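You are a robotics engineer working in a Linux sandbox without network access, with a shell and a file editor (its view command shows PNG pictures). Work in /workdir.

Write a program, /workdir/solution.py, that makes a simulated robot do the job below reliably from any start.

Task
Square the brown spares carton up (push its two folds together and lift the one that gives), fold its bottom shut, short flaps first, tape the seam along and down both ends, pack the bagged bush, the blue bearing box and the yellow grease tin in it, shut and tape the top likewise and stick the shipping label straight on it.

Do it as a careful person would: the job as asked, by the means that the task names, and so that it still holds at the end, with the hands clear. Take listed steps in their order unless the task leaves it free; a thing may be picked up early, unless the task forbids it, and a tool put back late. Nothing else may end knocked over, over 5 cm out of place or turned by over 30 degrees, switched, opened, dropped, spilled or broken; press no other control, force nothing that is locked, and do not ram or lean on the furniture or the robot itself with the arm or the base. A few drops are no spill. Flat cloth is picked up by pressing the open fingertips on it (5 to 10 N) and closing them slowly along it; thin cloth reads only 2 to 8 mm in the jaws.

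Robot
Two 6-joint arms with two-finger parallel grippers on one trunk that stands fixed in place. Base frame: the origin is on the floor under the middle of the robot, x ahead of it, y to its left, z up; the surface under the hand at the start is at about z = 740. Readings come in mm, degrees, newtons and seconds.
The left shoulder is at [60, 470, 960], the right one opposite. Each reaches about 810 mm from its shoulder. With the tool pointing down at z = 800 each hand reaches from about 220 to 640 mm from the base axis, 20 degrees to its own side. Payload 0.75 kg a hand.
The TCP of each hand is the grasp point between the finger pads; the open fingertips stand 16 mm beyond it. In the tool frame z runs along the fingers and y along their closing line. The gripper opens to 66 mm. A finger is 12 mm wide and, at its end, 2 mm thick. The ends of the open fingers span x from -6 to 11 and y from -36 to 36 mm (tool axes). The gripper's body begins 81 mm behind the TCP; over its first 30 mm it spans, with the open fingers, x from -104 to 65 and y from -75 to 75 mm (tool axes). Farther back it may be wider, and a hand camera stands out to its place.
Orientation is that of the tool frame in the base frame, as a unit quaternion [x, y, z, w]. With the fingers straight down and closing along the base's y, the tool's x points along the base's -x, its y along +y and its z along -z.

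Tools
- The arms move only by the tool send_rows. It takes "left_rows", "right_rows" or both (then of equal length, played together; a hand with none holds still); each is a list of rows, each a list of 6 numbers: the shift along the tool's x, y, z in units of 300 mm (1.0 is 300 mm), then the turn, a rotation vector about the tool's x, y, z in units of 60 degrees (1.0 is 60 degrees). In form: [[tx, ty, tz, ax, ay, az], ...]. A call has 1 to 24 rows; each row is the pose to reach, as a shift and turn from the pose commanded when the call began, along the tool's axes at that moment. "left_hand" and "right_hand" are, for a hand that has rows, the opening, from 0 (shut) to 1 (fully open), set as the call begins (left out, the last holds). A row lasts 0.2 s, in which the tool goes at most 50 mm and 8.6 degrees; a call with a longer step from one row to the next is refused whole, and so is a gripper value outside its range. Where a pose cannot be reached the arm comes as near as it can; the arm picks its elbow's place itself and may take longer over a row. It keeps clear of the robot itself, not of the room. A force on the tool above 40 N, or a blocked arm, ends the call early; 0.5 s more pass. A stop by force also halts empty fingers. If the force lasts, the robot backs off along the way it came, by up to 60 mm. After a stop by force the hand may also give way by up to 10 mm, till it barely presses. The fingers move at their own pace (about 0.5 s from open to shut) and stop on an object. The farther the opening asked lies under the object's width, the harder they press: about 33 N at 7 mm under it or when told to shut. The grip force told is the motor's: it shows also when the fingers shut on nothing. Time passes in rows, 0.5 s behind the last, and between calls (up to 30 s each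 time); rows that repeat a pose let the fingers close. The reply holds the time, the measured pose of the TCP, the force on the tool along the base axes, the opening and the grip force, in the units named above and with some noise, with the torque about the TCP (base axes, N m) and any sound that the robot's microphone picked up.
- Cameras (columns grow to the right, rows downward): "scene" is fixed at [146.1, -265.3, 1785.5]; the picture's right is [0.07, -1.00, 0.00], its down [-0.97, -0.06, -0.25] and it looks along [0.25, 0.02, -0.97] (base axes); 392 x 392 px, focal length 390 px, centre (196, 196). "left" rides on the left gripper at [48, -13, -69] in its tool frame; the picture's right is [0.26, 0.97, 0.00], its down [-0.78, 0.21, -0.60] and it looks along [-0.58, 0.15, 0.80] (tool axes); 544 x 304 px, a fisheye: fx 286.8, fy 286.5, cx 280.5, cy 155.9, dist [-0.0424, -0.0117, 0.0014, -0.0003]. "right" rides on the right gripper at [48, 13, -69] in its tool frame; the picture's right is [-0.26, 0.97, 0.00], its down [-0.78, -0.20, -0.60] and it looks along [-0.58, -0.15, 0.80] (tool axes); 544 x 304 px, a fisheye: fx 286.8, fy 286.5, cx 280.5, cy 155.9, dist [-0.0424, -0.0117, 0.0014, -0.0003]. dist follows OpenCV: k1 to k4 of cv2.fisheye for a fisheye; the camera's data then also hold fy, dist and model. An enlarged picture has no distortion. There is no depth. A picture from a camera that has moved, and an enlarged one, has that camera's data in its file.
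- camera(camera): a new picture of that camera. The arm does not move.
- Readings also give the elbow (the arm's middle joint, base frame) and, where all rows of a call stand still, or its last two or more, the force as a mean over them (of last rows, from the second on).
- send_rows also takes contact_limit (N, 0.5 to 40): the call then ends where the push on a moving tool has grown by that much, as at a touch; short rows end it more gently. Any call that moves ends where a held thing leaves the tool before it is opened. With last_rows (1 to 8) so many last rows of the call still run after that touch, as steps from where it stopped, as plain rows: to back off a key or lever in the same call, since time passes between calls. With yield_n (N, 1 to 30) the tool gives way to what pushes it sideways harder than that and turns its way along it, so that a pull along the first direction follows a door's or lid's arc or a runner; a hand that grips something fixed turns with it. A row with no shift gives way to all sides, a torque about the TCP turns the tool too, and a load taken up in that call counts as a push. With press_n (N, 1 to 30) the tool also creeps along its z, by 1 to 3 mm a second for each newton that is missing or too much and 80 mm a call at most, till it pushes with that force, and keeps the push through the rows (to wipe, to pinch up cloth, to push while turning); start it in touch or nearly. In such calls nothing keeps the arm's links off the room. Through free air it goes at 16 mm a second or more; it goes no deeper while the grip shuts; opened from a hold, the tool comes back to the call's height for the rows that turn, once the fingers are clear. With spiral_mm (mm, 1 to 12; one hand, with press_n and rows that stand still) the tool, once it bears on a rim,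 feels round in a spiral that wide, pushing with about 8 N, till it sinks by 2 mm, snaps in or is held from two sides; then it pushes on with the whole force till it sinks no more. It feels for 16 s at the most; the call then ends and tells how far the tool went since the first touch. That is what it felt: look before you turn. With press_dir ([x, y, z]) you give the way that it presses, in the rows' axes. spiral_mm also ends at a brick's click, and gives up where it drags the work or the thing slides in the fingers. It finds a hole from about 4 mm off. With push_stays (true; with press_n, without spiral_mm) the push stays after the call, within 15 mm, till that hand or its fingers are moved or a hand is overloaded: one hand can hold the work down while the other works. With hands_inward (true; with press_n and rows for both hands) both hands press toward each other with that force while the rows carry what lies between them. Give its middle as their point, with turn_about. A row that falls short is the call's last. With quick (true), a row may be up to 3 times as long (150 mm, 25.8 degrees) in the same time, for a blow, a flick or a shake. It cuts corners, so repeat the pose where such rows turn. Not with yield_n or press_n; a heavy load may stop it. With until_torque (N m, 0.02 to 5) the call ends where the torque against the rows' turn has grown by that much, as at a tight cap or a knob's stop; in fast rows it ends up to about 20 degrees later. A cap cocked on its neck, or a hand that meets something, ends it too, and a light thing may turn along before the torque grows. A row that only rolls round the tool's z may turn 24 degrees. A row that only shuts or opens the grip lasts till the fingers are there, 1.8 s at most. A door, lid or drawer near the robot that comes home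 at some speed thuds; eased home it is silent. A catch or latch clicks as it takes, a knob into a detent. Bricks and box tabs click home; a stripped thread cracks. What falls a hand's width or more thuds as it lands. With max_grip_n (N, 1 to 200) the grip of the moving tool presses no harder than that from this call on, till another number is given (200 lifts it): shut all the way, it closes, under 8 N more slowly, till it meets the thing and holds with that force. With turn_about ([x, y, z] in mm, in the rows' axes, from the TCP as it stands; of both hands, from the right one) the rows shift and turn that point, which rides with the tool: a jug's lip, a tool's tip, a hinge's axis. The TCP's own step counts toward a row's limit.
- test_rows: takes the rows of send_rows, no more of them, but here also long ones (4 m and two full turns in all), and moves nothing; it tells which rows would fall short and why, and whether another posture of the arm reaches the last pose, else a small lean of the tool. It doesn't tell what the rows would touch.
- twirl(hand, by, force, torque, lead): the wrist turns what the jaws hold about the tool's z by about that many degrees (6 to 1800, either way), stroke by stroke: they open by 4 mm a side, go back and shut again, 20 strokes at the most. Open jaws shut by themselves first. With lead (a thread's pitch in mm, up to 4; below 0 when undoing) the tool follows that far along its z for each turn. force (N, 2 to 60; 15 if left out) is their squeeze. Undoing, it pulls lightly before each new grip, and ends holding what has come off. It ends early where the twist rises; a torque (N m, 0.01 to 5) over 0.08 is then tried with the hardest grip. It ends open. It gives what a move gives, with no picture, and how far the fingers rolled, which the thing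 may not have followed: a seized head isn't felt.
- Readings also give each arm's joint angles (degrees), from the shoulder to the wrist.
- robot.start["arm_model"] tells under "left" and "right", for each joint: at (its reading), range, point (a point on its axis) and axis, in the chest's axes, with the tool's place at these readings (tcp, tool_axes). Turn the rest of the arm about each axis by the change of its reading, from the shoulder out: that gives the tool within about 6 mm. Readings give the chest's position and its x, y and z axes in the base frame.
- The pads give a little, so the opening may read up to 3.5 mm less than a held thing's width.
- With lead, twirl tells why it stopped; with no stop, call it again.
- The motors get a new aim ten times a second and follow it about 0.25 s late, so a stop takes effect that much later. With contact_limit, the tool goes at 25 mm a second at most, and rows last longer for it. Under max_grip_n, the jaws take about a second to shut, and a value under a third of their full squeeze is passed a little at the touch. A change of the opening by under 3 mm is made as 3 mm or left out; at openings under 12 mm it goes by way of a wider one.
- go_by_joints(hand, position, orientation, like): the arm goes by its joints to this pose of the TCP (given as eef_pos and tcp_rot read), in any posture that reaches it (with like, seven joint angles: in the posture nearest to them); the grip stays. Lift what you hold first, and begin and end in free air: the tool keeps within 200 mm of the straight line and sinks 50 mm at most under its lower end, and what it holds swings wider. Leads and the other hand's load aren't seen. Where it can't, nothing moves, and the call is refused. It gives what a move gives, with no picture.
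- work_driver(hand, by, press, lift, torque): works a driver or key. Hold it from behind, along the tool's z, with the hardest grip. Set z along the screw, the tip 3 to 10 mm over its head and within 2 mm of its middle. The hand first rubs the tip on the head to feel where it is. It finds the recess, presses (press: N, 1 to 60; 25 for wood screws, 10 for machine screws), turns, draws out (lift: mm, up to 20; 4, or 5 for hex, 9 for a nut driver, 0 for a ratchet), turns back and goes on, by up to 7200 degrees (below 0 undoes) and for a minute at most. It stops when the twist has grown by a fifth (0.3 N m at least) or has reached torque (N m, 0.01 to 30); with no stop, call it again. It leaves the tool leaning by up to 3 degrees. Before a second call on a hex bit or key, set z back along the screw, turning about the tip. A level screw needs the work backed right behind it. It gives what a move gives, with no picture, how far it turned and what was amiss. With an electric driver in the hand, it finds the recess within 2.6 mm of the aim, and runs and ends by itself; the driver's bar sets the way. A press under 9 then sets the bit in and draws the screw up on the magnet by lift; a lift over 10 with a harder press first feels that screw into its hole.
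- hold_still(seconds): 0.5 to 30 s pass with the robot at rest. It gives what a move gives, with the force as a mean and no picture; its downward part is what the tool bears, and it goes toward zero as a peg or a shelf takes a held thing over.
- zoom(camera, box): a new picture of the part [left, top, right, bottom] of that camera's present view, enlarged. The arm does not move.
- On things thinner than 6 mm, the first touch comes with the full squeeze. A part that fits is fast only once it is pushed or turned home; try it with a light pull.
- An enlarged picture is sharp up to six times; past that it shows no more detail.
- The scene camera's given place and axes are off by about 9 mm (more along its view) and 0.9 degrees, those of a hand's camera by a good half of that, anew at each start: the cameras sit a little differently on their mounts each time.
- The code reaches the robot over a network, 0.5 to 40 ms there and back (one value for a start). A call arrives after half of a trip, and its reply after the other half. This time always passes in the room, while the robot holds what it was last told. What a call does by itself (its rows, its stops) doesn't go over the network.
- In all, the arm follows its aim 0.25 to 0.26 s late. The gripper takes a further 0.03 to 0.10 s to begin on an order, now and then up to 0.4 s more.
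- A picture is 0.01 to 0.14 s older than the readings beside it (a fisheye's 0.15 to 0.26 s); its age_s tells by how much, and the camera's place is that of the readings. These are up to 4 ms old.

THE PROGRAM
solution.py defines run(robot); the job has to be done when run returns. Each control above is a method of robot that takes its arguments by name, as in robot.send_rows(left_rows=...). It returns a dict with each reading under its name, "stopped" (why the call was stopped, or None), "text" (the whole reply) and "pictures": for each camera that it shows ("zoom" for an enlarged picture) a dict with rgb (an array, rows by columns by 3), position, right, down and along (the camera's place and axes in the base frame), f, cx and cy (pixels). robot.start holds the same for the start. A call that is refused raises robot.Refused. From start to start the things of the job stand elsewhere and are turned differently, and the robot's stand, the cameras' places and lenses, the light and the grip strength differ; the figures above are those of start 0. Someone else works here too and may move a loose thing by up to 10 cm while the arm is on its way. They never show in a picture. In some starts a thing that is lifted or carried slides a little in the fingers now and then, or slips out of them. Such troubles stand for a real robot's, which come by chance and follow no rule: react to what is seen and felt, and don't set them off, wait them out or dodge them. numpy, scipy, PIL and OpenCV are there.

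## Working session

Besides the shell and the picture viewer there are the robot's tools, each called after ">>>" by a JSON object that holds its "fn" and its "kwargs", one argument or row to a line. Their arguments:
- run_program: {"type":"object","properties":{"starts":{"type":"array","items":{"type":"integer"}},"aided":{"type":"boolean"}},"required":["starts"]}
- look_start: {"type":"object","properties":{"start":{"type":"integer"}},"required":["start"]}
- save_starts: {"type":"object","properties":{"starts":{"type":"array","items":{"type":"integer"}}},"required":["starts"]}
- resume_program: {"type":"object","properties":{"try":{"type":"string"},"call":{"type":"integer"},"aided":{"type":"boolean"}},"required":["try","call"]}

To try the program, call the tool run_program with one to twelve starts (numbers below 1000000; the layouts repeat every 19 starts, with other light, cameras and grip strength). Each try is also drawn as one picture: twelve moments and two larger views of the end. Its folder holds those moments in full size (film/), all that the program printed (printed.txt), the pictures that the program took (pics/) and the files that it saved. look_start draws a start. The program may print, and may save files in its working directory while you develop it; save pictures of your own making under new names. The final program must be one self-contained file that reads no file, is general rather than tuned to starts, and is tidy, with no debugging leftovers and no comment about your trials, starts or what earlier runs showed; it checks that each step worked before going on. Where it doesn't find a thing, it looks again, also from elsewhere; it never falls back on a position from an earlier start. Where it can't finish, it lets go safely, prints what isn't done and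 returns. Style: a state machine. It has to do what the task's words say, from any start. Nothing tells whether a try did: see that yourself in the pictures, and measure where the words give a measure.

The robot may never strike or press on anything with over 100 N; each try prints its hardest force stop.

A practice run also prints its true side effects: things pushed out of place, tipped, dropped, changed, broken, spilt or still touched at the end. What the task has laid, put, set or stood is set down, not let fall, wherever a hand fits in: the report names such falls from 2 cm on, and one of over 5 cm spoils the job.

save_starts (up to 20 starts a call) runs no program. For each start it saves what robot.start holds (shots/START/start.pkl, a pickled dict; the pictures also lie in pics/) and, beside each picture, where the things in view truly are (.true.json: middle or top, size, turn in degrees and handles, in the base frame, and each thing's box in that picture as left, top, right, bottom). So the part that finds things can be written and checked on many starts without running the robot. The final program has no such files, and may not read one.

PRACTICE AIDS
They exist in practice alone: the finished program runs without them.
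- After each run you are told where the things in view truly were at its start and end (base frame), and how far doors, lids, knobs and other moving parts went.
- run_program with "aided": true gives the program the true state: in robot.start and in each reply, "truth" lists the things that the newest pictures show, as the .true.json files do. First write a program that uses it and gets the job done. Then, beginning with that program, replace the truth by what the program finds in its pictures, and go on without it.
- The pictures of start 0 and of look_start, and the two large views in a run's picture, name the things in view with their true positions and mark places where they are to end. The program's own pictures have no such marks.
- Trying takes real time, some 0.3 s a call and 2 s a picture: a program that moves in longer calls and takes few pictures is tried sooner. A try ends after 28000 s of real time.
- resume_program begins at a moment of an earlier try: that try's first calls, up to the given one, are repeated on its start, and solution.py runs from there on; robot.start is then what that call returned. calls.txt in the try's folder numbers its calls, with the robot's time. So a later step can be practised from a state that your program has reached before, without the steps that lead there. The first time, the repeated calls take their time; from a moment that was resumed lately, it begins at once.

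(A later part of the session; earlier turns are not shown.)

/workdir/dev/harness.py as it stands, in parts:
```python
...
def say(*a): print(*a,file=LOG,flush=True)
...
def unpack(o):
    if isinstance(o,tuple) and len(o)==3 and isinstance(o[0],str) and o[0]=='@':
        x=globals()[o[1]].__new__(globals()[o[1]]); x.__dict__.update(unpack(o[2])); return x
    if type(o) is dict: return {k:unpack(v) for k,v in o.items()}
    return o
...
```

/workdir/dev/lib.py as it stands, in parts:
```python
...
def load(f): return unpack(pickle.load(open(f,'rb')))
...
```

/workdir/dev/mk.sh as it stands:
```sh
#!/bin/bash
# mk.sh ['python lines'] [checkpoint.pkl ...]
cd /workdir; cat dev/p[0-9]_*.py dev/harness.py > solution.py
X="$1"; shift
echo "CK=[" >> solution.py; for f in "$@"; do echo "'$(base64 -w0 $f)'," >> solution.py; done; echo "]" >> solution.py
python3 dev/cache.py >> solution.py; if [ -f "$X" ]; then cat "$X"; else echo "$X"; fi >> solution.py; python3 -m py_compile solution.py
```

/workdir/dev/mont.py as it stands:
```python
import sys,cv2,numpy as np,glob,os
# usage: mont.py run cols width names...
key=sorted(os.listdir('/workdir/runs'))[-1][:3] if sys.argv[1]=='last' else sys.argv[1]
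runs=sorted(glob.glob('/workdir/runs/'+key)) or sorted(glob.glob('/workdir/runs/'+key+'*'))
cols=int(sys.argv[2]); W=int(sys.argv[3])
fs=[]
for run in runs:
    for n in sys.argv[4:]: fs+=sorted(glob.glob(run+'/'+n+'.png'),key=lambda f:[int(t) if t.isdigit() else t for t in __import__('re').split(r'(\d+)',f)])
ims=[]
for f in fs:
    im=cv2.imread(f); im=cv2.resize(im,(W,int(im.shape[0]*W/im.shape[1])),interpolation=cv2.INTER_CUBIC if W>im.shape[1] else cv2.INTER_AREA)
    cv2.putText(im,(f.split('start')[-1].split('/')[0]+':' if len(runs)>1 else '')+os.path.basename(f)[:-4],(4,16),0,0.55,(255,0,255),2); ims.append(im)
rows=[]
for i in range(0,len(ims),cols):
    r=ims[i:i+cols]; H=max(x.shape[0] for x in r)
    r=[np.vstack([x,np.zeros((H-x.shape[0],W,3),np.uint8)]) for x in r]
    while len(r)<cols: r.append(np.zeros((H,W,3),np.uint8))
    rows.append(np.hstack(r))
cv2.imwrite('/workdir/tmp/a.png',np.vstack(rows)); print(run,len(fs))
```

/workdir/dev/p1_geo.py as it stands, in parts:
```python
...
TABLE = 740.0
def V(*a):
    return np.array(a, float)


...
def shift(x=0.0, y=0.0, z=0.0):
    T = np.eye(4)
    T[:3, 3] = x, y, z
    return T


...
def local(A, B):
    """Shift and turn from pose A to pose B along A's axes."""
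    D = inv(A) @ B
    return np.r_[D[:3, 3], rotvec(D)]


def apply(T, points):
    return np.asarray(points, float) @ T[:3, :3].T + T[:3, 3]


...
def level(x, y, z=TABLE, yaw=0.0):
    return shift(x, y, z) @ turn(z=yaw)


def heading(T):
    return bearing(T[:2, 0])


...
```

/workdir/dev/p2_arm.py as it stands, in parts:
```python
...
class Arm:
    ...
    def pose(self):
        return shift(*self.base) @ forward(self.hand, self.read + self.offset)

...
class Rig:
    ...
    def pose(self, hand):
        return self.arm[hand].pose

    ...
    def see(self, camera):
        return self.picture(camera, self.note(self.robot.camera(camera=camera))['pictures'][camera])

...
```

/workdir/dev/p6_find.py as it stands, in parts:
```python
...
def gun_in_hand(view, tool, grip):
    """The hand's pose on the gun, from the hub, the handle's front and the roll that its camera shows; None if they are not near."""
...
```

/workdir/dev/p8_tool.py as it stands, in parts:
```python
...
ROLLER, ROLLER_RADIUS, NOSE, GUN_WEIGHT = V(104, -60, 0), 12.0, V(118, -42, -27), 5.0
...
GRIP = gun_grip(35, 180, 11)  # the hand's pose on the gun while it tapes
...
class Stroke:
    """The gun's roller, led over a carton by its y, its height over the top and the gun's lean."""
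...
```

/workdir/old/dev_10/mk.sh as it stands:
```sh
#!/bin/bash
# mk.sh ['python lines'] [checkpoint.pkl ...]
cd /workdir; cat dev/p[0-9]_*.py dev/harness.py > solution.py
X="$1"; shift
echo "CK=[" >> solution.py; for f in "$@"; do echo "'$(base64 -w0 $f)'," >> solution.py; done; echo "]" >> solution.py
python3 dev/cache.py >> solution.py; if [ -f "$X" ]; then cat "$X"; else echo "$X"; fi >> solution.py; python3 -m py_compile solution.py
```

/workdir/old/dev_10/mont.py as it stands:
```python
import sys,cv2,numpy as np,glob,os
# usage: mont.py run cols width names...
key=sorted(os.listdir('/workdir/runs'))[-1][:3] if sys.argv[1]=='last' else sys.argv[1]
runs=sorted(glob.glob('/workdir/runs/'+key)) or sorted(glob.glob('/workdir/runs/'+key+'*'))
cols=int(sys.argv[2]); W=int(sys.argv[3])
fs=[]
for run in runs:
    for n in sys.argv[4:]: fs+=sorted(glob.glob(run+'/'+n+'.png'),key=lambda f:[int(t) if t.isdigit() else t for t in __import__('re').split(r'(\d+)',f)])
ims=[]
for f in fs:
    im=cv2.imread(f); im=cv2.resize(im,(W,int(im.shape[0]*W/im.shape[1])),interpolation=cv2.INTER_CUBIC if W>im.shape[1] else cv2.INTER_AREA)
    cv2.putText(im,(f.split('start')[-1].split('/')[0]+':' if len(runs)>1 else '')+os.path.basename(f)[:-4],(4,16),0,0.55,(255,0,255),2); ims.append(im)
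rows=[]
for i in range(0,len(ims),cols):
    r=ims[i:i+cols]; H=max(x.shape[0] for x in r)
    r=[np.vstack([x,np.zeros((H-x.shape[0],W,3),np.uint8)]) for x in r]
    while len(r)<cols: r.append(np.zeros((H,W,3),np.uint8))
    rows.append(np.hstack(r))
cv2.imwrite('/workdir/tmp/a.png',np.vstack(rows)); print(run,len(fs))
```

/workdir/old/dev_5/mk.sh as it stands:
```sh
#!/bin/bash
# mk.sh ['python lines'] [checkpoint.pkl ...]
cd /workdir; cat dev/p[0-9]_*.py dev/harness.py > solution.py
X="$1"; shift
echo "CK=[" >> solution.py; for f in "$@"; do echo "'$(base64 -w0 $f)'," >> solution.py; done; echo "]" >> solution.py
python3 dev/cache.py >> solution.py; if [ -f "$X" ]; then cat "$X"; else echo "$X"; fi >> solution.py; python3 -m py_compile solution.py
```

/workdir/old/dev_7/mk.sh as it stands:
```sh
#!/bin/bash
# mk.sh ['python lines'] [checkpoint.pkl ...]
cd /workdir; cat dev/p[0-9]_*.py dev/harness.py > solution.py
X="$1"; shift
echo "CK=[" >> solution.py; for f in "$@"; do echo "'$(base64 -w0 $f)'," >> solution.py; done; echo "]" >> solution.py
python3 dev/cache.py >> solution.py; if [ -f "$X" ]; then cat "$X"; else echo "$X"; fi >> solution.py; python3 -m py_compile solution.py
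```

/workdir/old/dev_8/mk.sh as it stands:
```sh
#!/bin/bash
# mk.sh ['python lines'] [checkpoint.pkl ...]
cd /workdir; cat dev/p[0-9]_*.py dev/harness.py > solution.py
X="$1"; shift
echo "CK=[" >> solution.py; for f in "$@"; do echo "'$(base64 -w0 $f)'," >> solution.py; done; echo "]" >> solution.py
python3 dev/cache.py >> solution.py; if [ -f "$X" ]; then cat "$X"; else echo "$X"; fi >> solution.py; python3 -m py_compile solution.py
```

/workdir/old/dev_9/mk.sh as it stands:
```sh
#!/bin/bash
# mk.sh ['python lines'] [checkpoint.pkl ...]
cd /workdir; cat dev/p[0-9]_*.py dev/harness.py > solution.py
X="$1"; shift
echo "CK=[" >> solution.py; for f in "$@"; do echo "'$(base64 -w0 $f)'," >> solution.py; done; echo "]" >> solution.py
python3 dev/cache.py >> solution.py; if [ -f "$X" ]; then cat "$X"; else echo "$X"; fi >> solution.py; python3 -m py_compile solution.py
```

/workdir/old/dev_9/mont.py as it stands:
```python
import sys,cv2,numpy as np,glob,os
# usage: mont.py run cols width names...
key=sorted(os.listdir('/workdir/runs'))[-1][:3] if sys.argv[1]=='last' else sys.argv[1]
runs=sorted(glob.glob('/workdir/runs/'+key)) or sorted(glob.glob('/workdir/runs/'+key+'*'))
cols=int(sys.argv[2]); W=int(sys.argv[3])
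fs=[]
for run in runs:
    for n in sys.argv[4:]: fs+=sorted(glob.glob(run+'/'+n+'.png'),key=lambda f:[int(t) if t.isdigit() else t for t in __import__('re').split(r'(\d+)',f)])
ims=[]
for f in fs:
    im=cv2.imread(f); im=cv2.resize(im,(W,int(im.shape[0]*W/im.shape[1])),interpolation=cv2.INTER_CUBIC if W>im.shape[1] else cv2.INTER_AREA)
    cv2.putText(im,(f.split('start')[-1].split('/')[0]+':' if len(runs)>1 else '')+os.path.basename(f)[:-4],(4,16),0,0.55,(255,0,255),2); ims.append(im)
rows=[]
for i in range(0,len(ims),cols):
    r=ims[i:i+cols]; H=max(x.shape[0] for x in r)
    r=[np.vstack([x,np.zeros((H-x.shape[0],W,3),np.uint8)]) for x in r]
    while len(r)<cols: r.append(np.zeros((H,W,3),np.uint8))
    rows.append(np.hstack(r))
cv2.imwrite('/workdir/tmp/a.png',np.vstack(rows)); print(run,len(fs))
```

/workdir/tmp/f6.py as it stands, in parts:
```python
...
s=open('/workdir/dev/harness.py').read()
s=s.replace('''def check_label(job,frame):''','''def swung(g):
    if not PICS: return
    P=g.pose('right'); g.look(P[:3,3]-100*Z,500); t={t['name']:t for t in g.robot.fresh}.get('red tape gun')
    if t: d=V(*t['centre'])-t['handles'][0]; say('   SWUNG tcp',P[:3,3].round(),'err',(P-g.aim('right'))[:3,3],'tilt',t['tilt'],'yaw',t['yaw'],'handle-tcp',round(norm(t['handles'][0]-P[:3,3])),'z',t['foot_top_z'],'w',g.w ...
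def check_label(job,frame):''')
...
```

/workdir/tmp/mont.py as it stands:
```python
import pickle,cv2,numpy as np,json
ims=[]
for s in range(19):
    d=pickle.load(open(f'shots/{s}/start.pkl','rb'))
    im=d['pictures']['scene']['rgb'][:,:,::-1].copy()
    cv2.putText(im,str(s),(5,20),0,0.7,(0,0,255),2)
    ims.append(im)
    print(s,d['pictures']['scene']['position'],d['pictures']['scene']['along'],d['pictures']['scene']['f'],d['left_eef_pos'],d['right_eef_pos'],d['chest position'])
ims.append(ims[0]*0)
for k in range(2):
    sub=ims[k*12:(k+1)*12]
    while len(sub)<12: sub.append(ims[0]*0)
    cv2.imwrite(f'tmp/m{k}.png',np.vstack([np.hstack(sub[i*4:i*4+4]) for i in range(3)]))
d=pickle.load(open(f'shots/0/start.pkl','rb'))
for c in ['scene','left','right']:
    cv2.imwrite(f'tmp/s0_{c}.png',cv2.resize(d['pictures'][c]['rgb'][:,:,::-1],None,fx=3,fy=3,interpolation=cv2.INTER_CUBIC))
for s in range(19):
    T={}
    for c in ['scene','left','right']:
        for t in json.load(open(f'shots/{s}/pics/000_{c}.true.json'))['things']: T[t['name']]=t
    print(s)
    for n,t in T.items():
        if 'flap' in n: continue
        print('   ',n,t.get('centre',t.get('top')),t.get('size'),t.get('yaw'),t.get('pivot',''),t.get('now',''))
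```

```bash
cd /workdir; python3 dev/mont.py 098_start34 3 520 seam280 wall283 wall286 seam754 wall757 wall760; cat > tmp/t13.py <<'EOF'
exec(open('/workdir/dev/lib.py').read())
import glob
job=unpack(pickle.load(open('/workdir/runs/099_start34/ck_273_return_gun.pkl','rb'))[1])
arm=job.rig.arm['right']
for n in ('v228r','v246r','v255r','v272r'):
    v=load('/workdir/runs/099_start34/%s.pkl'%n)
    if n=='v228r':
        j0=unpack(pickle.load(open('/workdir/runs/099_start34/ck_226_tape.pkl','rb'))[1]); M=inv(j0.rig.arm['right'].pose)@v.pose
    tool=v.pose@inv(M)
    g=gun_in_hand(v,tool,GRIP)
    print(n,None if g is None else (apply(GRIP@inv(g),ROLLER)-ROLLER,local(GRIP,g)))
    for t in v.truth:
        if 'gun' in t['name'] and g is not None:
            G=tool@inv(g); print('   ',apply(inv(G),V(*t['centre']))-V(-38,-10,0),apply(inv(G),V(*t['handles'][0]))-V(-131.4,-27,0))
EOF
python3 tmp/t13.py
```

```text
/workdir/runs/098_start34 6
v228r (array([ -1.7,  -1.1, -11.9]), array([ 1.8, -1.4,  1. ,  0.5,  4. ,  0.5]))
    [3.2 4.1 1.6] [3.5 3.8 0.6]
v246r (array([ -1.5,  -2.9, -22.3]), array([ 1.2, -0.8,  0.1,  0.8,  7.2, -0.3]))
    [ 1.6  5.7 -0.6] [ 1.5  3.8 -1.1]
v255r (array([ -0.1,  -0.2, -22.9]), array([ 0.7, -0.5, -1. ,  0.2,  7.1,  0.3]))
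    [-0.1  4.8 -0.5] [ 0.3  5.  -0.8]
v272r (array([ -2.4,  -7.6, -35. ]), array([ 1.1, -6. , -0.3,  0.7, 11.3, -0.1]))
    [5.3 9.2 2.4] [ 4.8 11.8  3.7]
```

View /workdir/tmp/a.png

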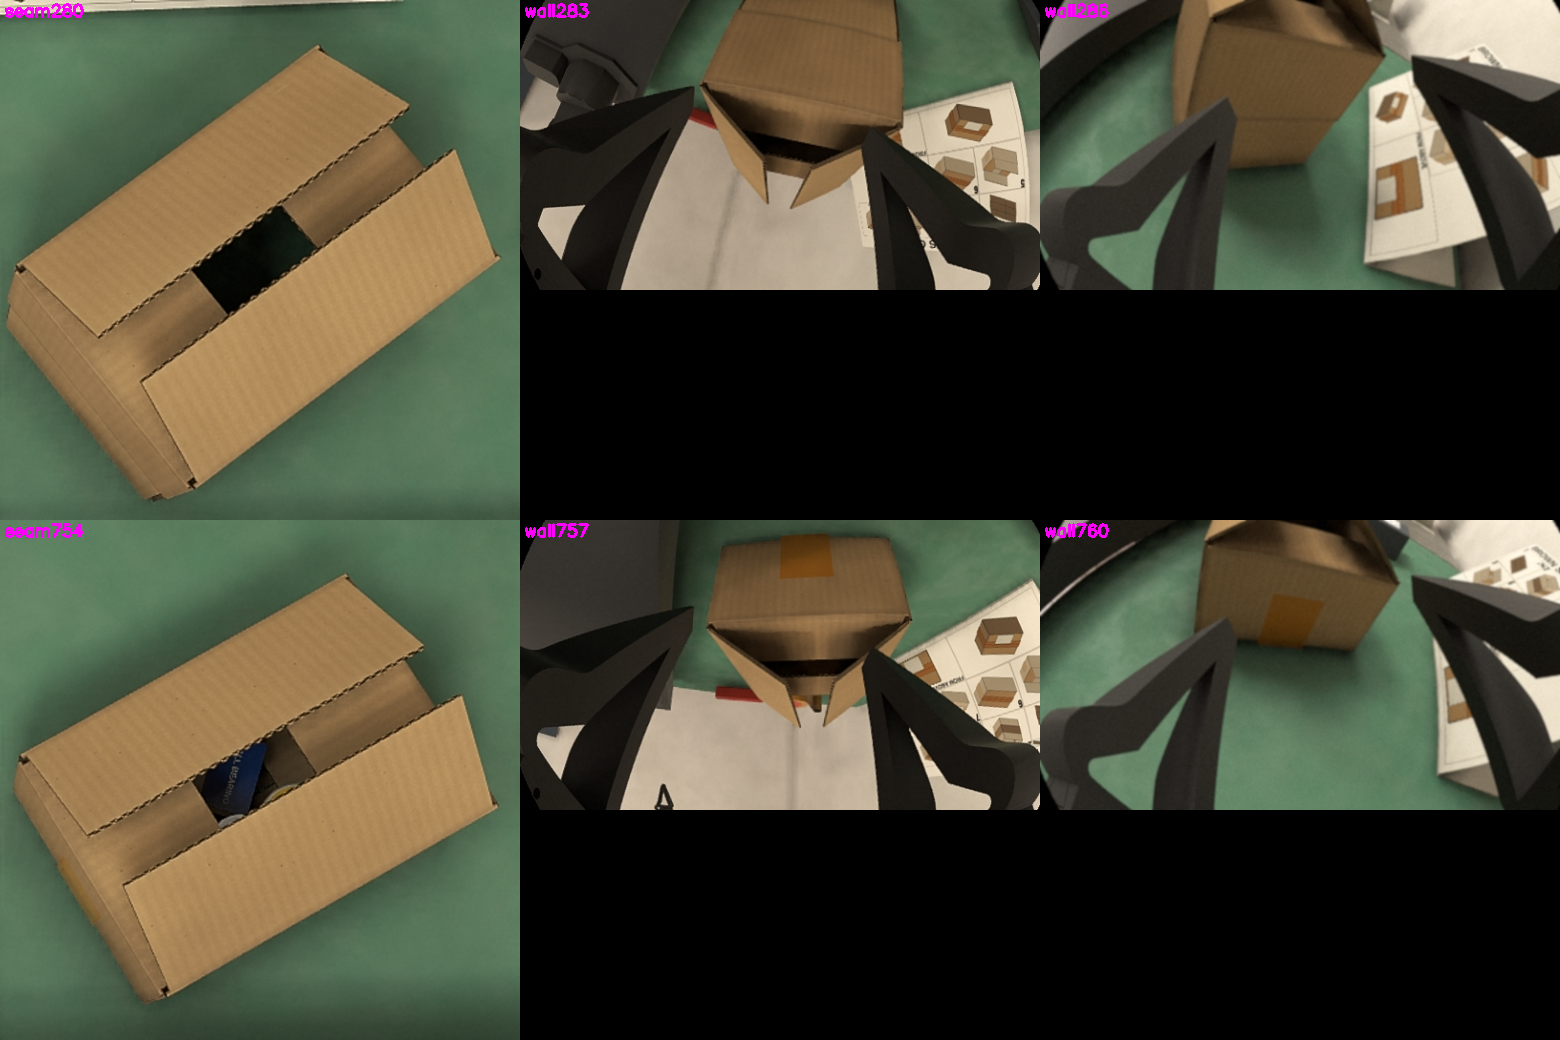

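```bash
cd /workdir; cat > tmp/x6.py <<'EOF'
_go=Stroke.go
def go(s,points,force=(0,0),step=4):
    _go(s,points,force,step)
    g=s.rig; v=g.see('right'); T=g.robot.truth; t=T['red tape gun']; c=T['brown spares carton']
    S=level(*c['centre'][:2],TABLE,c['yaw']+90)@shift(86.85*(1 if s.top>150 else -1))
    a,b=V(*t['centre']),V(*t['handles'][0]); fit=gun_in_hand(v,g.pose('right'),GRIP)
    say('@     true lateral %.1f'%apply(inv(S),a+(a-b)*1.5)[0],'yaw',round(t['yaw']-heading(S)),'tilt',t['tilt'],'fit',None if fit is None else (apply(GRIP@inv(fit),ROLLER)-ROLLER).round(),fit is not None and local(GRIP,fit)[3:])
Stroke.go=go
STOP_AT=lambda job,name: name in('ready_gun','turn_over','place_gun')
EOF
dev/mk.sh tmp/x6.py runs/098_start34/ck_699_tape.pkl
```

```text
(no output)
```

>>> {"fn": "resume_program", "kwargs": {
  "try": "098_start34",
  "call": 699,
  "aided": true
}}

```text
start 34: the program ran to its end; ended at 1327 s after 41 calls; force stops 1, the hardest at 40 N; side effects: none; picture: runs/101_start34/film.png
truly, at the start (base frame, mm): brown spares carton middle [320.0, -45.0, 742.0], turned -90.0 degrees; bagged bush middle [311.0, 337.0, 760.0], turned 94.0 degrees; brown spares carton inside top [275.0, -45.0, 828.0], turned -90.0 degrees; blue bearing box middle [373.0, 262.0, 751.0], turned -104.0 degrees; yellow grease tin middle [337.0, 143.0, 755.0], turned -172.0 degrees; shipping label middle [450.0, 180.0, 815.0], turned -90.0 degrees; brown spares carton left wall middle [320.0, -10.0, 749.0], turned to 2.0 degrees (shut 90.0, open 0.0); brown spares carton left top flap middle [410.0, -10.0, 749.0], turned to 0.0 degrees (shut 90.0, open 0.0); label feeder middle [476.0, 180.0, 777.0], turned -90.0 degrees; brown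 spares carton front top flap middle [414.0, -45.0, 742.0], turned to 0.0 degrees (shut 90.0, open 0.0); brown spares carton left bottom flap middle [230.0, -10.0, 749.0], turned to 0.0 degrees (shut 90.0, open 0.0); brown spares carton front bottom flap middle [226.0, -45.0, 742.0], turned to 0.0 degrees (shut 90.0, open 0.0); brown spares carton back wall middle [320.0, -215.0, 752.0], turned to 178.0 degrees (shut 90.0, open 0.0); brown spares carton back top flap middle [414.0, -215.0, 752.0], turned to 0.0 degrees (shut 90.0, open 0.0); brown spares carton back bottom flap middle [226.0, -215.0, 752.0], turned to 0.0 degrees (shut 90.0, open 0.0); carton leaflet middle [709.0, -150.0, 873.0], turned -90.0 degrees
truly, at the end (base frame, mm): brown spares carton middle [433.0, -141.0, 792.0], turned -61.0 degrees; bagged bush middle [337.0, -168.0, 766.0], turned -152.0 degrees; brown spares carton inside top [357.0, -183.0, 748.0], turned -61.0 degrees; blue bearing box middle [397.0, -159.0, 756.0], turned 163.0 degrees; yellow grease tin middle [358.0, -214.0, 761.0], turned 0.0 degrees; shipping label middle [450.0, 180.0, 815.0], turned -90.0 degrees; brown spares carton left top flap middle [298.0, -75.0, 882.0], turned to -5.7 degrees (shut 90.0, open 0.0); brown spares carton right top flap middle [417.0, -292.0, 882.0], turned to 0.8 degrees (shut 90.0, open 0.0); brown spares carton right wall middle [417.0, -293.0, 792.0], turned to 87.9 degrees (shut 90.0, open 0.0); brown spares carton left wall middle [300.0, -79.0, 792.0], turned to 87.9 degrees (shut 90.0, open 0.0); red tape gun middle [438.0, -571.0, 769.0], turned 8.0 degrees; brown spares carton right bottom flap middle [395.0, -255.0, 745.0], turned to 89.7 degrees (shut 90.0, open 0.0); brown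 spares carton left bottom flap middle [322.0, -116.0, 745.0], turned to 89.7 degrees (shut 90.0, open 0.0); brown spares carton front top flap middle [420.0, -149.0, 883.0], turned to 20.6 degrees (shut 90.0, open 0.0); brown spares carton back top flap middle [315.0, -213.0, 868.0], turned to 55.0 degrees (shut 90.0, open 0.0); brown spares carton back wall middle [284.0, -230.0, 792.0], turned to 92.1 degrees (shut 90.0, open 0.0)
truly, parts that move: brown spares carton left wall turns from 90 (shut) to 0 (open) degrees: 2 at the start, 2 to 88 on the way, 87.9 at the end; brown spares carton left top flap turns from 90 (shut) to 0 (open) degrees: 0 at the start, -19.1 to 2.2 on the way, -5.7 at the end; brown spares carton front top flap turns from 90 (shut) to 0 (open) degrees: 0 at the start, 0 to 20.7 on the way, 20.6 at the end; brown spares carton left bottom flap turns from 90 (shut) to 0 (open) degrees: 0 at the start, 0 to 90.4 on the way, 89.7 at the end; brown spares carton front bottom flap turns from 90 (shut) to 0 (open) degrees: 0 at the start, 0 to 90.3 on the way, 90 at the end; brown spares carton back wall turns from 90 (shut) to 0 (open) degrees: 178 at the start, 92 to 178 on the way, 92.1 at the end; brown spares carton back top flap turns from 90 (shut) to 0 (open) degrees: 0 at the start, -0.2 to 94.2 on the way, 55 at the end; brown spares carton back bottom flap turns from 90 (shut) to 0 (open) degrees: 0 at the start, 0 to 90.3 on the way, 90 at the end
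tape: the long flaps do not lie flat
check_tape: the tape does not cover the seam and both ends
Not done: shut and tape its top; stick the label on
```

```bash
cd /workdir; cat > tmp/s2.sh <<'EOF'
#!/bin/bash
grep -E "^#|^@|gun in hand|INHAND|TROUBLE|TAPE|STOP|resumed" runs/$1/log.txt | sed -e 's/  */ /g' -e 's/\[ /[/g' -e 's/ \]/]/g' -e 's/roller //' -e 's/ L \[.*//' -e 's/true lateral//' | awk '/^@/{printf " %s", $0; next}{printf "\n%s", $0}' | cut -c1-170; echo
EOF
chmod +x tmp/s2.sh; tmp/s2.sh 101_start34
```

```text
resumed tape 699 27.6
 gun in hand: [-2.1 -1.3 -11.] [2. -1.5 1.4 0.5 3.7 0.4]
 INHAND mid [3.4 3.5 0.6] handle [3.3 3.9 -0.5] roller~ [3.5 3.1 2.2] w 21.9 22.0
TROUBLE tape the long flaps do not lie flat | expect:117 < run:1883 < tape:2423
#712 down r p [408 -591 761] e [1.8 -0.6 3.3] F [-1 2 1] w 21.9 q [-30 25 138 116 24 31]
#726 squeeze l p [350 -104 826] e [4.5 -0.6 6.] F [-5 16 2] w 0.0 q [57 48 88 -47 -29 -14]
#726 squeeze r p [441 -364 823] e [-3.1 -1. -2.] F [4 -14 -3] w 50.2 q [-6 45 90 44 91 -123]
#727 turned l p [297 -61 837] e [6.7 0.9 -3.5] F [-3 8 -6] w 0.0 q [60 38 106 -34 -33 -26]
#727 turned r p [420 -308 842] e [-4.7 -2.9 -3.1] F [3 -11 -1] w 50.2 q [3 43 90 44 93 -120]
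TAPE [30.5 0. 9.1]
```

```bash
cd /workdir; dev/mk.sh tmp/x6.py runs/098_start34/ck_226_tape.pkl
```

```text
(no output)
```

>>> {"fn": "resume_program", "kwargs": {
  "try": "098_start34",
  "call": 226,
  "aided": true
}}

```text
start 34: the program ran to its end; ended at 555 s after 88 calls; force stops 0; side effects: none; picture: runs/102_start34/film.png
truly, at the start (base frame, mm): brown spares carton middle [320.0, -45.0, 742.0], turned -90.0 degrees; bagged bush middle [311.0, 337.0, 760.0], turned 94.0 degrees; brown spares carton inside top [275.0, -45.0, 828.0], turned -90.0 degrees; blue bearing box middle [373.0, 262.0, 751.0], turned -104.0 degrees; yellow grease tin middle [337.0, 143.0, 755.0], turned -172.0 degrees; shipping label middle [450.0, 180.0, 815.0], turned -90.0 degrees; brown spares carton left wall middle [320.0, -10.0, 749.0], turned to 2.0 degrees (shut 90.0, open 0.0); brown spares carton left top flap middle [410.0, -10.0, 749.0], turned to 0.0 degrees (shut 90.0, open 0.0); label feeder middle [476.0, 180.0, 777.0], turned -90.0 degrees; brown spares carton front top flap middle [414.0, -45.0, 742.0], turned to 0.0 degrees (shut 90.0, open 0.0); brown spares carton left bottom flap middle [230.0, -10.0, 749.0], turned to 0.0 degrees (shut 90.0, open 0.0); brown spares carton front bottom flap middle [226.0, -45.0, 742.0], turned to 0.0 degrees (shut 90.0, open 0.0); brown spares carton back wall middle [320.0, -215.0, 752.0], turned to 178.0 degrees (shut 90.0, open 0.0); brown spares carton back top flap middle [414.0, -215.0, 752.0], turned to 0.0 degrees (shut 90.0, open 0.0); brown spares carton back bottom flap middle [226.0, -215.0, 752.0], turned to 0.0 degrees (shut 90.0, open 0.0); carton leaflet middle [709.0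, -150.0, 873.0], turned -90.0 degrees
truly, at the end (base frame, mm): brown spares carton middle [295.0, -228.0, 876.0], turned -57.0 degrees; bagged bush middle [311.0, 337.0, 760.0], turned 94.0 degrees; brown spares carton inside top [367.0, -180.0, 921.0], turned -57.0 degrees; blue bearing box middle [373.0, 262.0, 751.0], turned -104.0 degrees; yellow grease tin middle [255.0, 242.0, 755.0], turned 143.0 degrees; shipping label middle [450.0, 180.0, 815.0], turned -90.0 degrees; brown spares carton right wall middle [436.0, -285.0, 876.0], turned to 87.8 degrees (shut 90.0, open 0.0); brown spares carton left wall middle [302.0, -81.0, 876.0], turned to 87.8 degrees (shut 90.0, open 0.0); brown spares carton left bottom flap middle [324.0, -118.0, 923.0], turned to 90.3 degrees (shut 90.0, open 0.0); brown spares carton right bottom flap middle [413.0, -248.0, 922.0], turned to 91.3 degrees (shut 90.0, open 0.0); brown spares carton right top flap middle [436.0, -285.0, 787.0], turned to 0.0 degrees (shut 90.0, open 0.0); red tape gun middle [415.0, -577.0, 769.0], turned 9.0 degrees; brown spares carton front bottom flap middle [331.0, -204.0, 927.0], turned to 90.1 degrees (shut 90.0, open 0.0); brown spares carton left top flap middle [302.0, -82.0, 787.0], turned to 0.8 degrees (shut 90.0, open 0.0); brown spares carton back bottom flap middle [407.0, -161.0, 927.0], turned to 90.3 degrees (shut 90.0, open 0.0); brown spares carton back wall middle [443.0, -138.0, 876.0], turned to 92.2 degrees (shut 90.0, open 0.0)
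truly, parts that move: brown spares carton left wall turns from 90 (shut) to 0 (open) degrees: 2 at the start, 2 to 87.9 on the way, 87.8 at the end; brown spares carton left top flap turns from 90 (shut) to 0 (open) degrees: 0 at the start, 0 to 1 on the way, 0.8 at the end; brown spares carton front top flap turns from 90 (shut) to 0 (open) degrees: 0 at the start, 0 to 0.9 on the way, 0.8 at the end; brown spares carton left bottom flap turns from 90 (shut) to 0 (open) degrees: 0 at the start, 0 to 90.3 on the way, 90.3 at the end; brown spares carton front bottom flap turns from 90 (shut) to 0 (open) degrees: 0 at the start, 0 to 90.3 on the way, 90.1 at the end; brown spares carton back wall turns from 90 (shut) to 0 (open) degrees: 178 at the start, 92.1 to 178 on the way, 92.2 at the end; brown spares carton back top flap turns from 90 (shut) to 0 (open) degrees: 0 at the start, 0 to 0.8 on the way, 0.8 at the end; brown spares carton back bottom flap turns from 90 (shut) to 0 (open) degrees: 0 at the start, 0 to 90.3 on the way, 90.3 at the end
Not done: pack the bagged bush; pack the blue bearing box; pack the yellow grease tin; shut and tape its top; stick the label on
```

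```bash
cd /workdir; tmp/s2.sh 102_start34
```

```text
resumed tape 226 2.6
 gun in hand: [-1.6 -2.4 -11.1] [1.4 -1.4 1. 0.7 3.8 0.1]
 INHAND mid [3.5 4.2 1.4] handle [3.9 3.4 0.6] roller~ [2.8 5.6 2.6] w 21.9 21.5
# 231 [-165.7 -57. -50.] [0. 0.] [-0.1 -165.1 -55.9] w 21.9 felt 0.1 @  -6.8 yaw 91 tilt 89 fit [-4. -4. -12.] [0.6 4.4 -0.3]
# 233 [-141.7 -57. -50.] [0. 0.] [1.7 -139.6 -56.3] w 21.9 felt -0.1 @  -4.9 yaw 91 tilt 89 fit [-3. -4. -12.] [0.7 4.8 -0.3]
# 235 [-135.7 -57. -50.] [6. 0.] [0.4 -132.1 -56.] w 21.9 felt 3.5 @  -6.3 yaw 91 tilt 89 fit [-3. -2. -12.] [0.3 4.5 0.1]
# 237 [-135.7 -57. -50.] [8.3 0.] [0.7 -131.3 -54.4] w 21.9 felt 4.8 @  -8.0 yaw 92 tilt 89 fit [-4. -3. -11.] [0.4 4.7 0.1]
# 239 [-135.7 -57. -50.] [9. 0.] [0.9 -131. -53.2] w 22.1 felt 5.7 @  -7.5 yaw 92 tilt 89 fit [-3. -2. -10.] [0.4 4.3 0.7]
# 241 [-135.7 -40. -50.] [9. 0.] [0.1 -122. -35.8] w 23.2 felt 4.7 @  -6.7 yaw 92 tilt 89 fit [-7. 4. -9.] [0.5 4.6 1.1]
# 243 [-135.7 -23. -50.] [9. 0.] [0.4 -121.9 -20.1] w 23.2 felt 4.5 @  -4.1 yaw 92 tilt 89 fit [-6. 5. -11.] [0.6 4.5 0.9]
# 245 [-135.7 -7. -50.] [9. 0.] [-0.5 -121. -3.1] w 23.2 felt 5.3 @  -2.7 yaw 92 tilt 89 fit [-8. 3. -14.] [0.4 6.4 0.8]
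# 249 [-103.9 19. 10.] [0. 0.] [4.7 -103.2 22.6] w 21.9 felt -0.2 @  12.9 yaw -65 tilt 95 fit [-1. -1. -26.] [0.6 8.9 0.4]
# 251 [-103.9 14. 10.] [1. -9.] [0. -100.2 13.7] w 21.9 felt 0.5 @  8.3 yaw -68 tilt 94 fit [-1. -3. -24.] [0.9 8.3 -0.2]
# 253 [-75. 13.7 14.] [0. -9.] [-0.6 -78.2 12.1] w 21.9 felt 1.4 @  7.9 yaw -76 tilt 94 fit [-0. -1. -24.] [0.5 7.9 0.3]
# 255 [-30. 12.1 17.] [0. -9.] [0.8 -34.6 11.1] w 21.9 felt 2.0 @  9.6 yaw -81 tilt 93 fit [-1. -4. -20.] [0.6 6.7 -0.3]
# 257 [10. 11.1 18.] [0. -9.] [0.8 2.5 10.5] w 21.9 felt -2.7 @  9.7 yaw -81 tilt 93 fit [-1. -4. -20.] [1.2 6.9 -0.1]
# 263 [50. 10.9 20.] [0. -9.] [1.8 45.4 9.5] w 21.9 felt -2.9 @  8.9 yaw -81 tilt 93 fit [-0. -1. -21.] [0.7 6.9 -0.1]
# 265 [90. 9.5 22.] [0. -9.] [1.3 85.5 8.6] w 21.9 felt -3.1 @  7.4 yaw -83 tilt 93 fit [0. -0. -20.] [0.4 6.4 0.4]
# 267 [129.1 8.6 22.] [0. -9.] [1.5 122.7 8.5] w 21.9 felt -3.5 @  8.0 yaw -84 tilt 92 fit [1. 1. -20.] [0.6 6.4 0.8]
# 269 [129.1 14. 26.] [0. 0.] [1.2 131.6 15.1] w 21.9 felt -0.0 @  6.0 yaw -84 tilt 93 fit [1. -1. -20.] [0.4 6.1 0.5]
# 272 [143.8 -17. 71.] [0. 0.] [-0.4 144.8 -15.4] w 21.9 felt -1.1 @  2.8 yaw -88 tilt 92 fit [1. -1. -20.] [0.5 6. 0.3]
# 274 [135.8 -17. 71.] [-6. 0.] [-0.7 134.9 -19.] w 22.7 felt 4.4 @  -4.9 yaw -90 tilt 92 fit [3. -1. -19.] [-0.1 5.1 -0.1]
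# 276 [135.8 -17. 71.] [-7.2 0.] [0.6 132.2 -18.] w 23.0 felt 3.3 @  -5.9 yaw -90 tilt 92 fit None False
# 278 [135.8 -31. 71.] [-7.2 0.] [1.3 130.8 -24.7] w 23.0 felt 3.1 @  -4.2 yaw -91 tilt 92 fit None False
# 280 [135.8 -45. 71.] [-7.2 0.] [0.8 129.6 -39.] w 23.2 felt 3.3 @  -5.5 yaw -91 tilt 92 fit None False
# 282 [135.8 -57. 71.] [-7.2 0.] [1. 129. -49.9] w 23.2 felt 3.5 @  -5.4 yaw -91 tilt 92 fit None False
# 285 [145.2 -52. 22.] [-3. 0.] [3.1 137.6 -48.3] w 23.2 felt 0.6 @  1.5 yaw -85 tilt 92 fit None False
# 287 [163.2 -52. 45.] [0. 0.] [1.1 164.1 -51.] w 23.2 felt -0.2 @  -0.5 yaw -87 tilt 93 fit None False
# 289 [169.2 50. 30.] [0. 0.] [2.6 170.8 50.] w 23.2 felt -0.5 @  2.8 yaw -86 tilt 92 fit None False
# 291 [-190.7 45. 0.] [0. 0.] [2. -190.7 45.3] w 22.4 felt 0.2 @  19.8 yaw 15 tilt 97 fit [1. -4. -35.] [0.8 10.8 0.1]
#300 down r p [383 -597 761] e [2.9 1.2 2.9] F [-2 2 5] w 21.9 q [-35 24 141 113 27 29]
TAPE [100. 100. 100.]
```

```bash
cd /workdir; sed -n '/^def gun_outline/,/^def find_item/p' dev/p6_find.py | head -120; grep -n "def " dev/p6_find.py dev/p3_see.py; sed -n '/def edges/,/^def /p;/^def robust_fit/,/^def /p;/^def outline/,/^def /p' dev/p3_see.py; cat tmp/t10.py
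```

```text
dev/p6_find.py:24:def share_in(values, inner, outer, step):
dev/p6_find.py:32:def find_table(views):
dev/p6_find.py:40:def inside(outline, points):
dev/p6_find.py:47:def find_leaflet(view, label):
dev/p6_find.py:56:def leaflet_blocks(foot):
dev/p6_find.py:67:def spot_item(view, name, points, allowed):
dev/p6_find.py:69:    def share(inner, outer, *colours):
dev/p6_find.py:85:def find_item(view, name, table, near=None):
dev/p6_find.py:107:def find_packed(view, name, stance):
dev/p6_find.py:117:def spot_red(view, table):
dev/p6_find.py:124:def lies_flat(gun):
dev/p6_find.py:128:def find_gun(view, table):
dev/p6_find.py:133:    def misses(pose):
dev/p6_find.py:154:def gun_in_hand(view, tool, grip):
dev/p6_find.py:156:    def fit(swivel, widest):
dev/p6_find.py:174:def find_label(view, frame, length, width, slack=6):
dev/p6_find.py:191:def find_tube(view, place, angles):
dev/p6_find.py:202:def extents(top, folds, tipped):
dev/p6_find.py:208:def find_stance(view, guess, top, folds, tipped):
dev/p6_find.py:213:    def fit(start, tipping):
dev/p6_find.py:232:def taped(view, frame, length):
dev/p3_see.py:10:def remount(on_tool, mount):
dev/p3_see.py:14:def opened(mask, size=3):
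dev/p3_see.py:18:def grown(mask, size):
dev/p3_see.py:22:def crossings(score, where, most):
dev/p3_see.py:35:def tint(rgb):
dev/p3_see.py:52:    def __init__(self, data, balance=1.0):
dev/p3_see.py:60:    def bend(self, angle):
dev/p3_see.py:63:    def project(self, points):
dev/p3_see.py:69:    def rays(self, pixels):
dev/p3_see.py:80:    def image(self):
dev/p3_see.py:84:    def masks(self):
dev/p3_see.py:93:    def mask(self, *colours):
dev/p3_see.py:96:    def sample(self, values, points):
dev/p3_see.py:101:    def at(self, points, *colours):
dev/p3_see.py:105:    def outline(self, colours, ground=(), most=300):
dev/p3_see.py:112:    def edges(self, where):
dev/p3_see.py:119:    def card_outline(self, most=400):
dev/p3_see.py:124:    def misses(self, rays, pose, quads):
dev/p3_see.py:129:def grid(frame, length, width, step):
dev/p3_see.py:135:def patches(mask):
dev/p3_see.py:141:def rectangle(points):
dev/p3_see.py:147:def outside(rays, quads):
dev/p3_see.py:159:def slopes(function, x, step=1e-3):
dev/p3_see.py:164:def robust_fit(misses, spread, widest=16.0):
dev/p3_see.py:189:def panels(angle=90.0, top=(0, 0, 0, 0), bottom=(0, 0, 0, 0)):
dev/p3_see.py:207:def lying(x, y, yaw, angle):
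dev/p3_see.py:212:def box_faces(low, high):
dev/p3_see.py:218:def drum_faces(radius, low, high):
    def edges(self, where):
        """Rays to the places within the mask at which the picture changes steeply, whatever its colours."""
        gy, gx = np.gradient(cv2.GaussianBlur(np.log(self.image + 6).astype(np.float32), (0, 0), 1.3), axis=(0, 1))
        (gyy, gxy), gxx = np.gradient(gy, axis=(0, 1)), np.gradient(gx, axis=1)
        bend = (gx * gx * gxx + 2 * gx * gy * gxy + gy * gy * gyy).sum(2)
        return self.rays(crossings(bend, where & (norm(np.hypot(gx, gy), axis=2) > 0.045), 3000))

    def card_outline(self, most=400):
        """Rays to the places where card meets the mat."""
        near = grown(opened(self.mask('card')), 7) & grown(opened(self.mask('mat')), 7)
        return self.rays(crossings(self.image[..., 0] - 1.33 * self.image[..., 1], near, most))

    def misses(self, rays, pose, quads):
        """Pixels by which each ray misses the outline of the quads at this pose."""
        return outside(rays, apply(inv(self.pose) @ pose, quads)) * self.f[0]


def grid(frame, length, width, step):
def robust_fit(misses, spread, widest=16.0):
    """Parameters of about this spread that make most misses (px) vanish; their covariance; the share that fits."""
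    x, spread = np.zeros(len(spread)), np.asarray(spread, float)
    for scale in np.geomspace(widest, 0.5, 6):
        for _ in range(6):
            e, J = slopes(lambda v: misses(v * spread), x)
            weight = 60 / max(len(e), 1) / (scale ** 2 + e ** 2)
            H = J.T @ (J * weight[:, None]) + np.eye(len(x))
            change = np.linalg.solve(H, J.T @ (weight * e) + x)
            x = x - change
            if np.abs(J @ change).max(initial=0) < 0.15 * scale:
                break
    return x * spread, inv(H) * np.outer(spread, spread), np.sum(np.abs(e) < 1.2) / max(len(e), 1)


# ---------------------------------------------------------------- the carton's shape

LENGTH, WIDTH, CARD, FLAP = 240.0, 170.0, 3.7, 86.0
HALF_HEIGHT = (46.8, 50.8)  # of the short and of the long walls
END, BACK = LENGTH / 2 + CARD, WIDTH / 2 + CARD  # from the middle to the outer face of a short and of a long wall
OPEN_END, SHUT_END = HALF_HEIGHT[1] + FLAP, HALF_HEIGHT[1] + CARD  # from the middle to an open and to a shut end
TALL, LOW = OPEN_END + SHUT_END, 2 * SHUT_END  # the height of the shut upper end over open and over shut flaps
OPEN = (0,) * 4  # the folds of an open end's flaps


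def panels(angle=90.0, top=(0, 0, 0, 0), bottom=(0, 0, 0, 0)):
exec(open('/workdir/tmp/ih3.py').read())
import multiprocessing as mp, glob
for d in sorted(glob.glob('/workdir/runs/097_start*')):
    for n1,P1,t1,n2,P2,t2,gun in pickle.load(open(d+'/data.pkl','rb')):
        S.append((d[14:],n2,d+'/v%03dr.pkl'%n2,P2,None,t2[0],t2[1],None,0))
def piv(s,grip):
    G=s[3]@inv(grip); a=apply(inv(G),s[5])-V(-38,-10,0); b=apply(inv(G),s[6])-V(-131.4,-27,0)
    return np.degrees(np.arctan2(b[2]-a[2],93.4))
def fit(view,tool,grip,outlines,spread=(4,2.5,3,.5,5,.5),widest=30):
    parts=[(rays[np.abs(view.misses(rays, tool @ inv(grip), shape)) < near][:most], shape) for rays, shape, most, near in outlines]
    change,_,share=robust_fit(lambda v: np.concatenate([view.misses(rays, tool @ small(v) @ inv(grip), shape) for rays, shape in parts]),spread,widest)
    return grip@inv(small(change)),share
def one(s):
    v=load(s[2]); T=s[3]
    hub,bar,roll=v.outline(['red'], most=3000),v.outline(['red'], ['tape', 'card'], 3000),v.outline(['tape', 'card'], ['mat', 'pale'], 3000)
    A=fit(v,T,GRIP,[(hub,GUN_HUB,100,45),(bar,GUN_BAR,40,45),(roll,GUN_ROLL,100,45)])
    E=edges(v,0.045)
    level=v.image[...,1]; ground=opened(v.mask('mat','pale'))
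    dark=opened((v.image.max(2)<0.42*np.median(level[ground])))
    where=grown(ground,7)&~grown(dark,9)&~grown(opened(v.mask('red')),9)
    px=v.project(apply(v.pose,E*100)).astype(int); near=where[px[:,1].clip(0,303),px[:,0].clip(0,543)]
    def fits(O,starts,widest):
        parts=[(rays[np.abs(v.misses(rays, T @ inv(GRIP), shape)) < 45][:most], shape) for rays, shape, most in O]
        out=[]
        for p in starts:
            g=GRIP@turn(y=p)
            change,_,share=robust_fit(lambda x: np.concatenate([v.misses(rays, T @ small(x) @ inv(g), shape) for rays, shape in parts]),(4,2.5,3,.5,5,.5),widest)
            out.append((g@inv(small(change)),share))
        return max(out,key=lambda c:c[1])
    O=[(hub,GUN_HUB,80),(bar,GUN_BAR,30),(roll,GUN_ROLL,60),(E[near],GUN_ROLL,160)]
    B=fits(O,(0,),30); C=fits(O,(-3,2,7),8); D=fits(O,(-3,0,3,6,9),4)
    if s[0]=='094_start29' and s[1]==828: cv2.imwrite('/workdir/tmp/a.png',draw(v,T,B[0],(GUN_HUB,GUN_ROLL,GUN_BAR),E[near]))
    return [(err(s,g)[2],piv(s,g),sh,total(s,g)) for g,sh in (A,B,C,D)]
with mp.Pool(2) as p: R=np.array(p.map(one,S))
np.set_printoptions(precision=2)
for k in range(R.shape[1]):
    e=R[:,k]; print(k,'lat mean %.1f sd %.1f'%(e[:,0].mean(),e[:,0].std()),'piv %.2f sd %.2f'%(e[:,1].mean(),e[:,1].std()),'share',e[:,2].min().round(2),e[:,2].mean().round(2),'total %.1f sd %.1f'%(e[:84,3].mean(),e[:84,3].std()),np.sort(e[:84,3])[[0,1,2,3,-4,-3,-2,-1]].round())
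for s,r in zip(S,R):
    if np.abs(r[:,1]).max()>2: print(s[0],s[1],r[:,1].round(1),r[:,0].round(),r[:,2])
```

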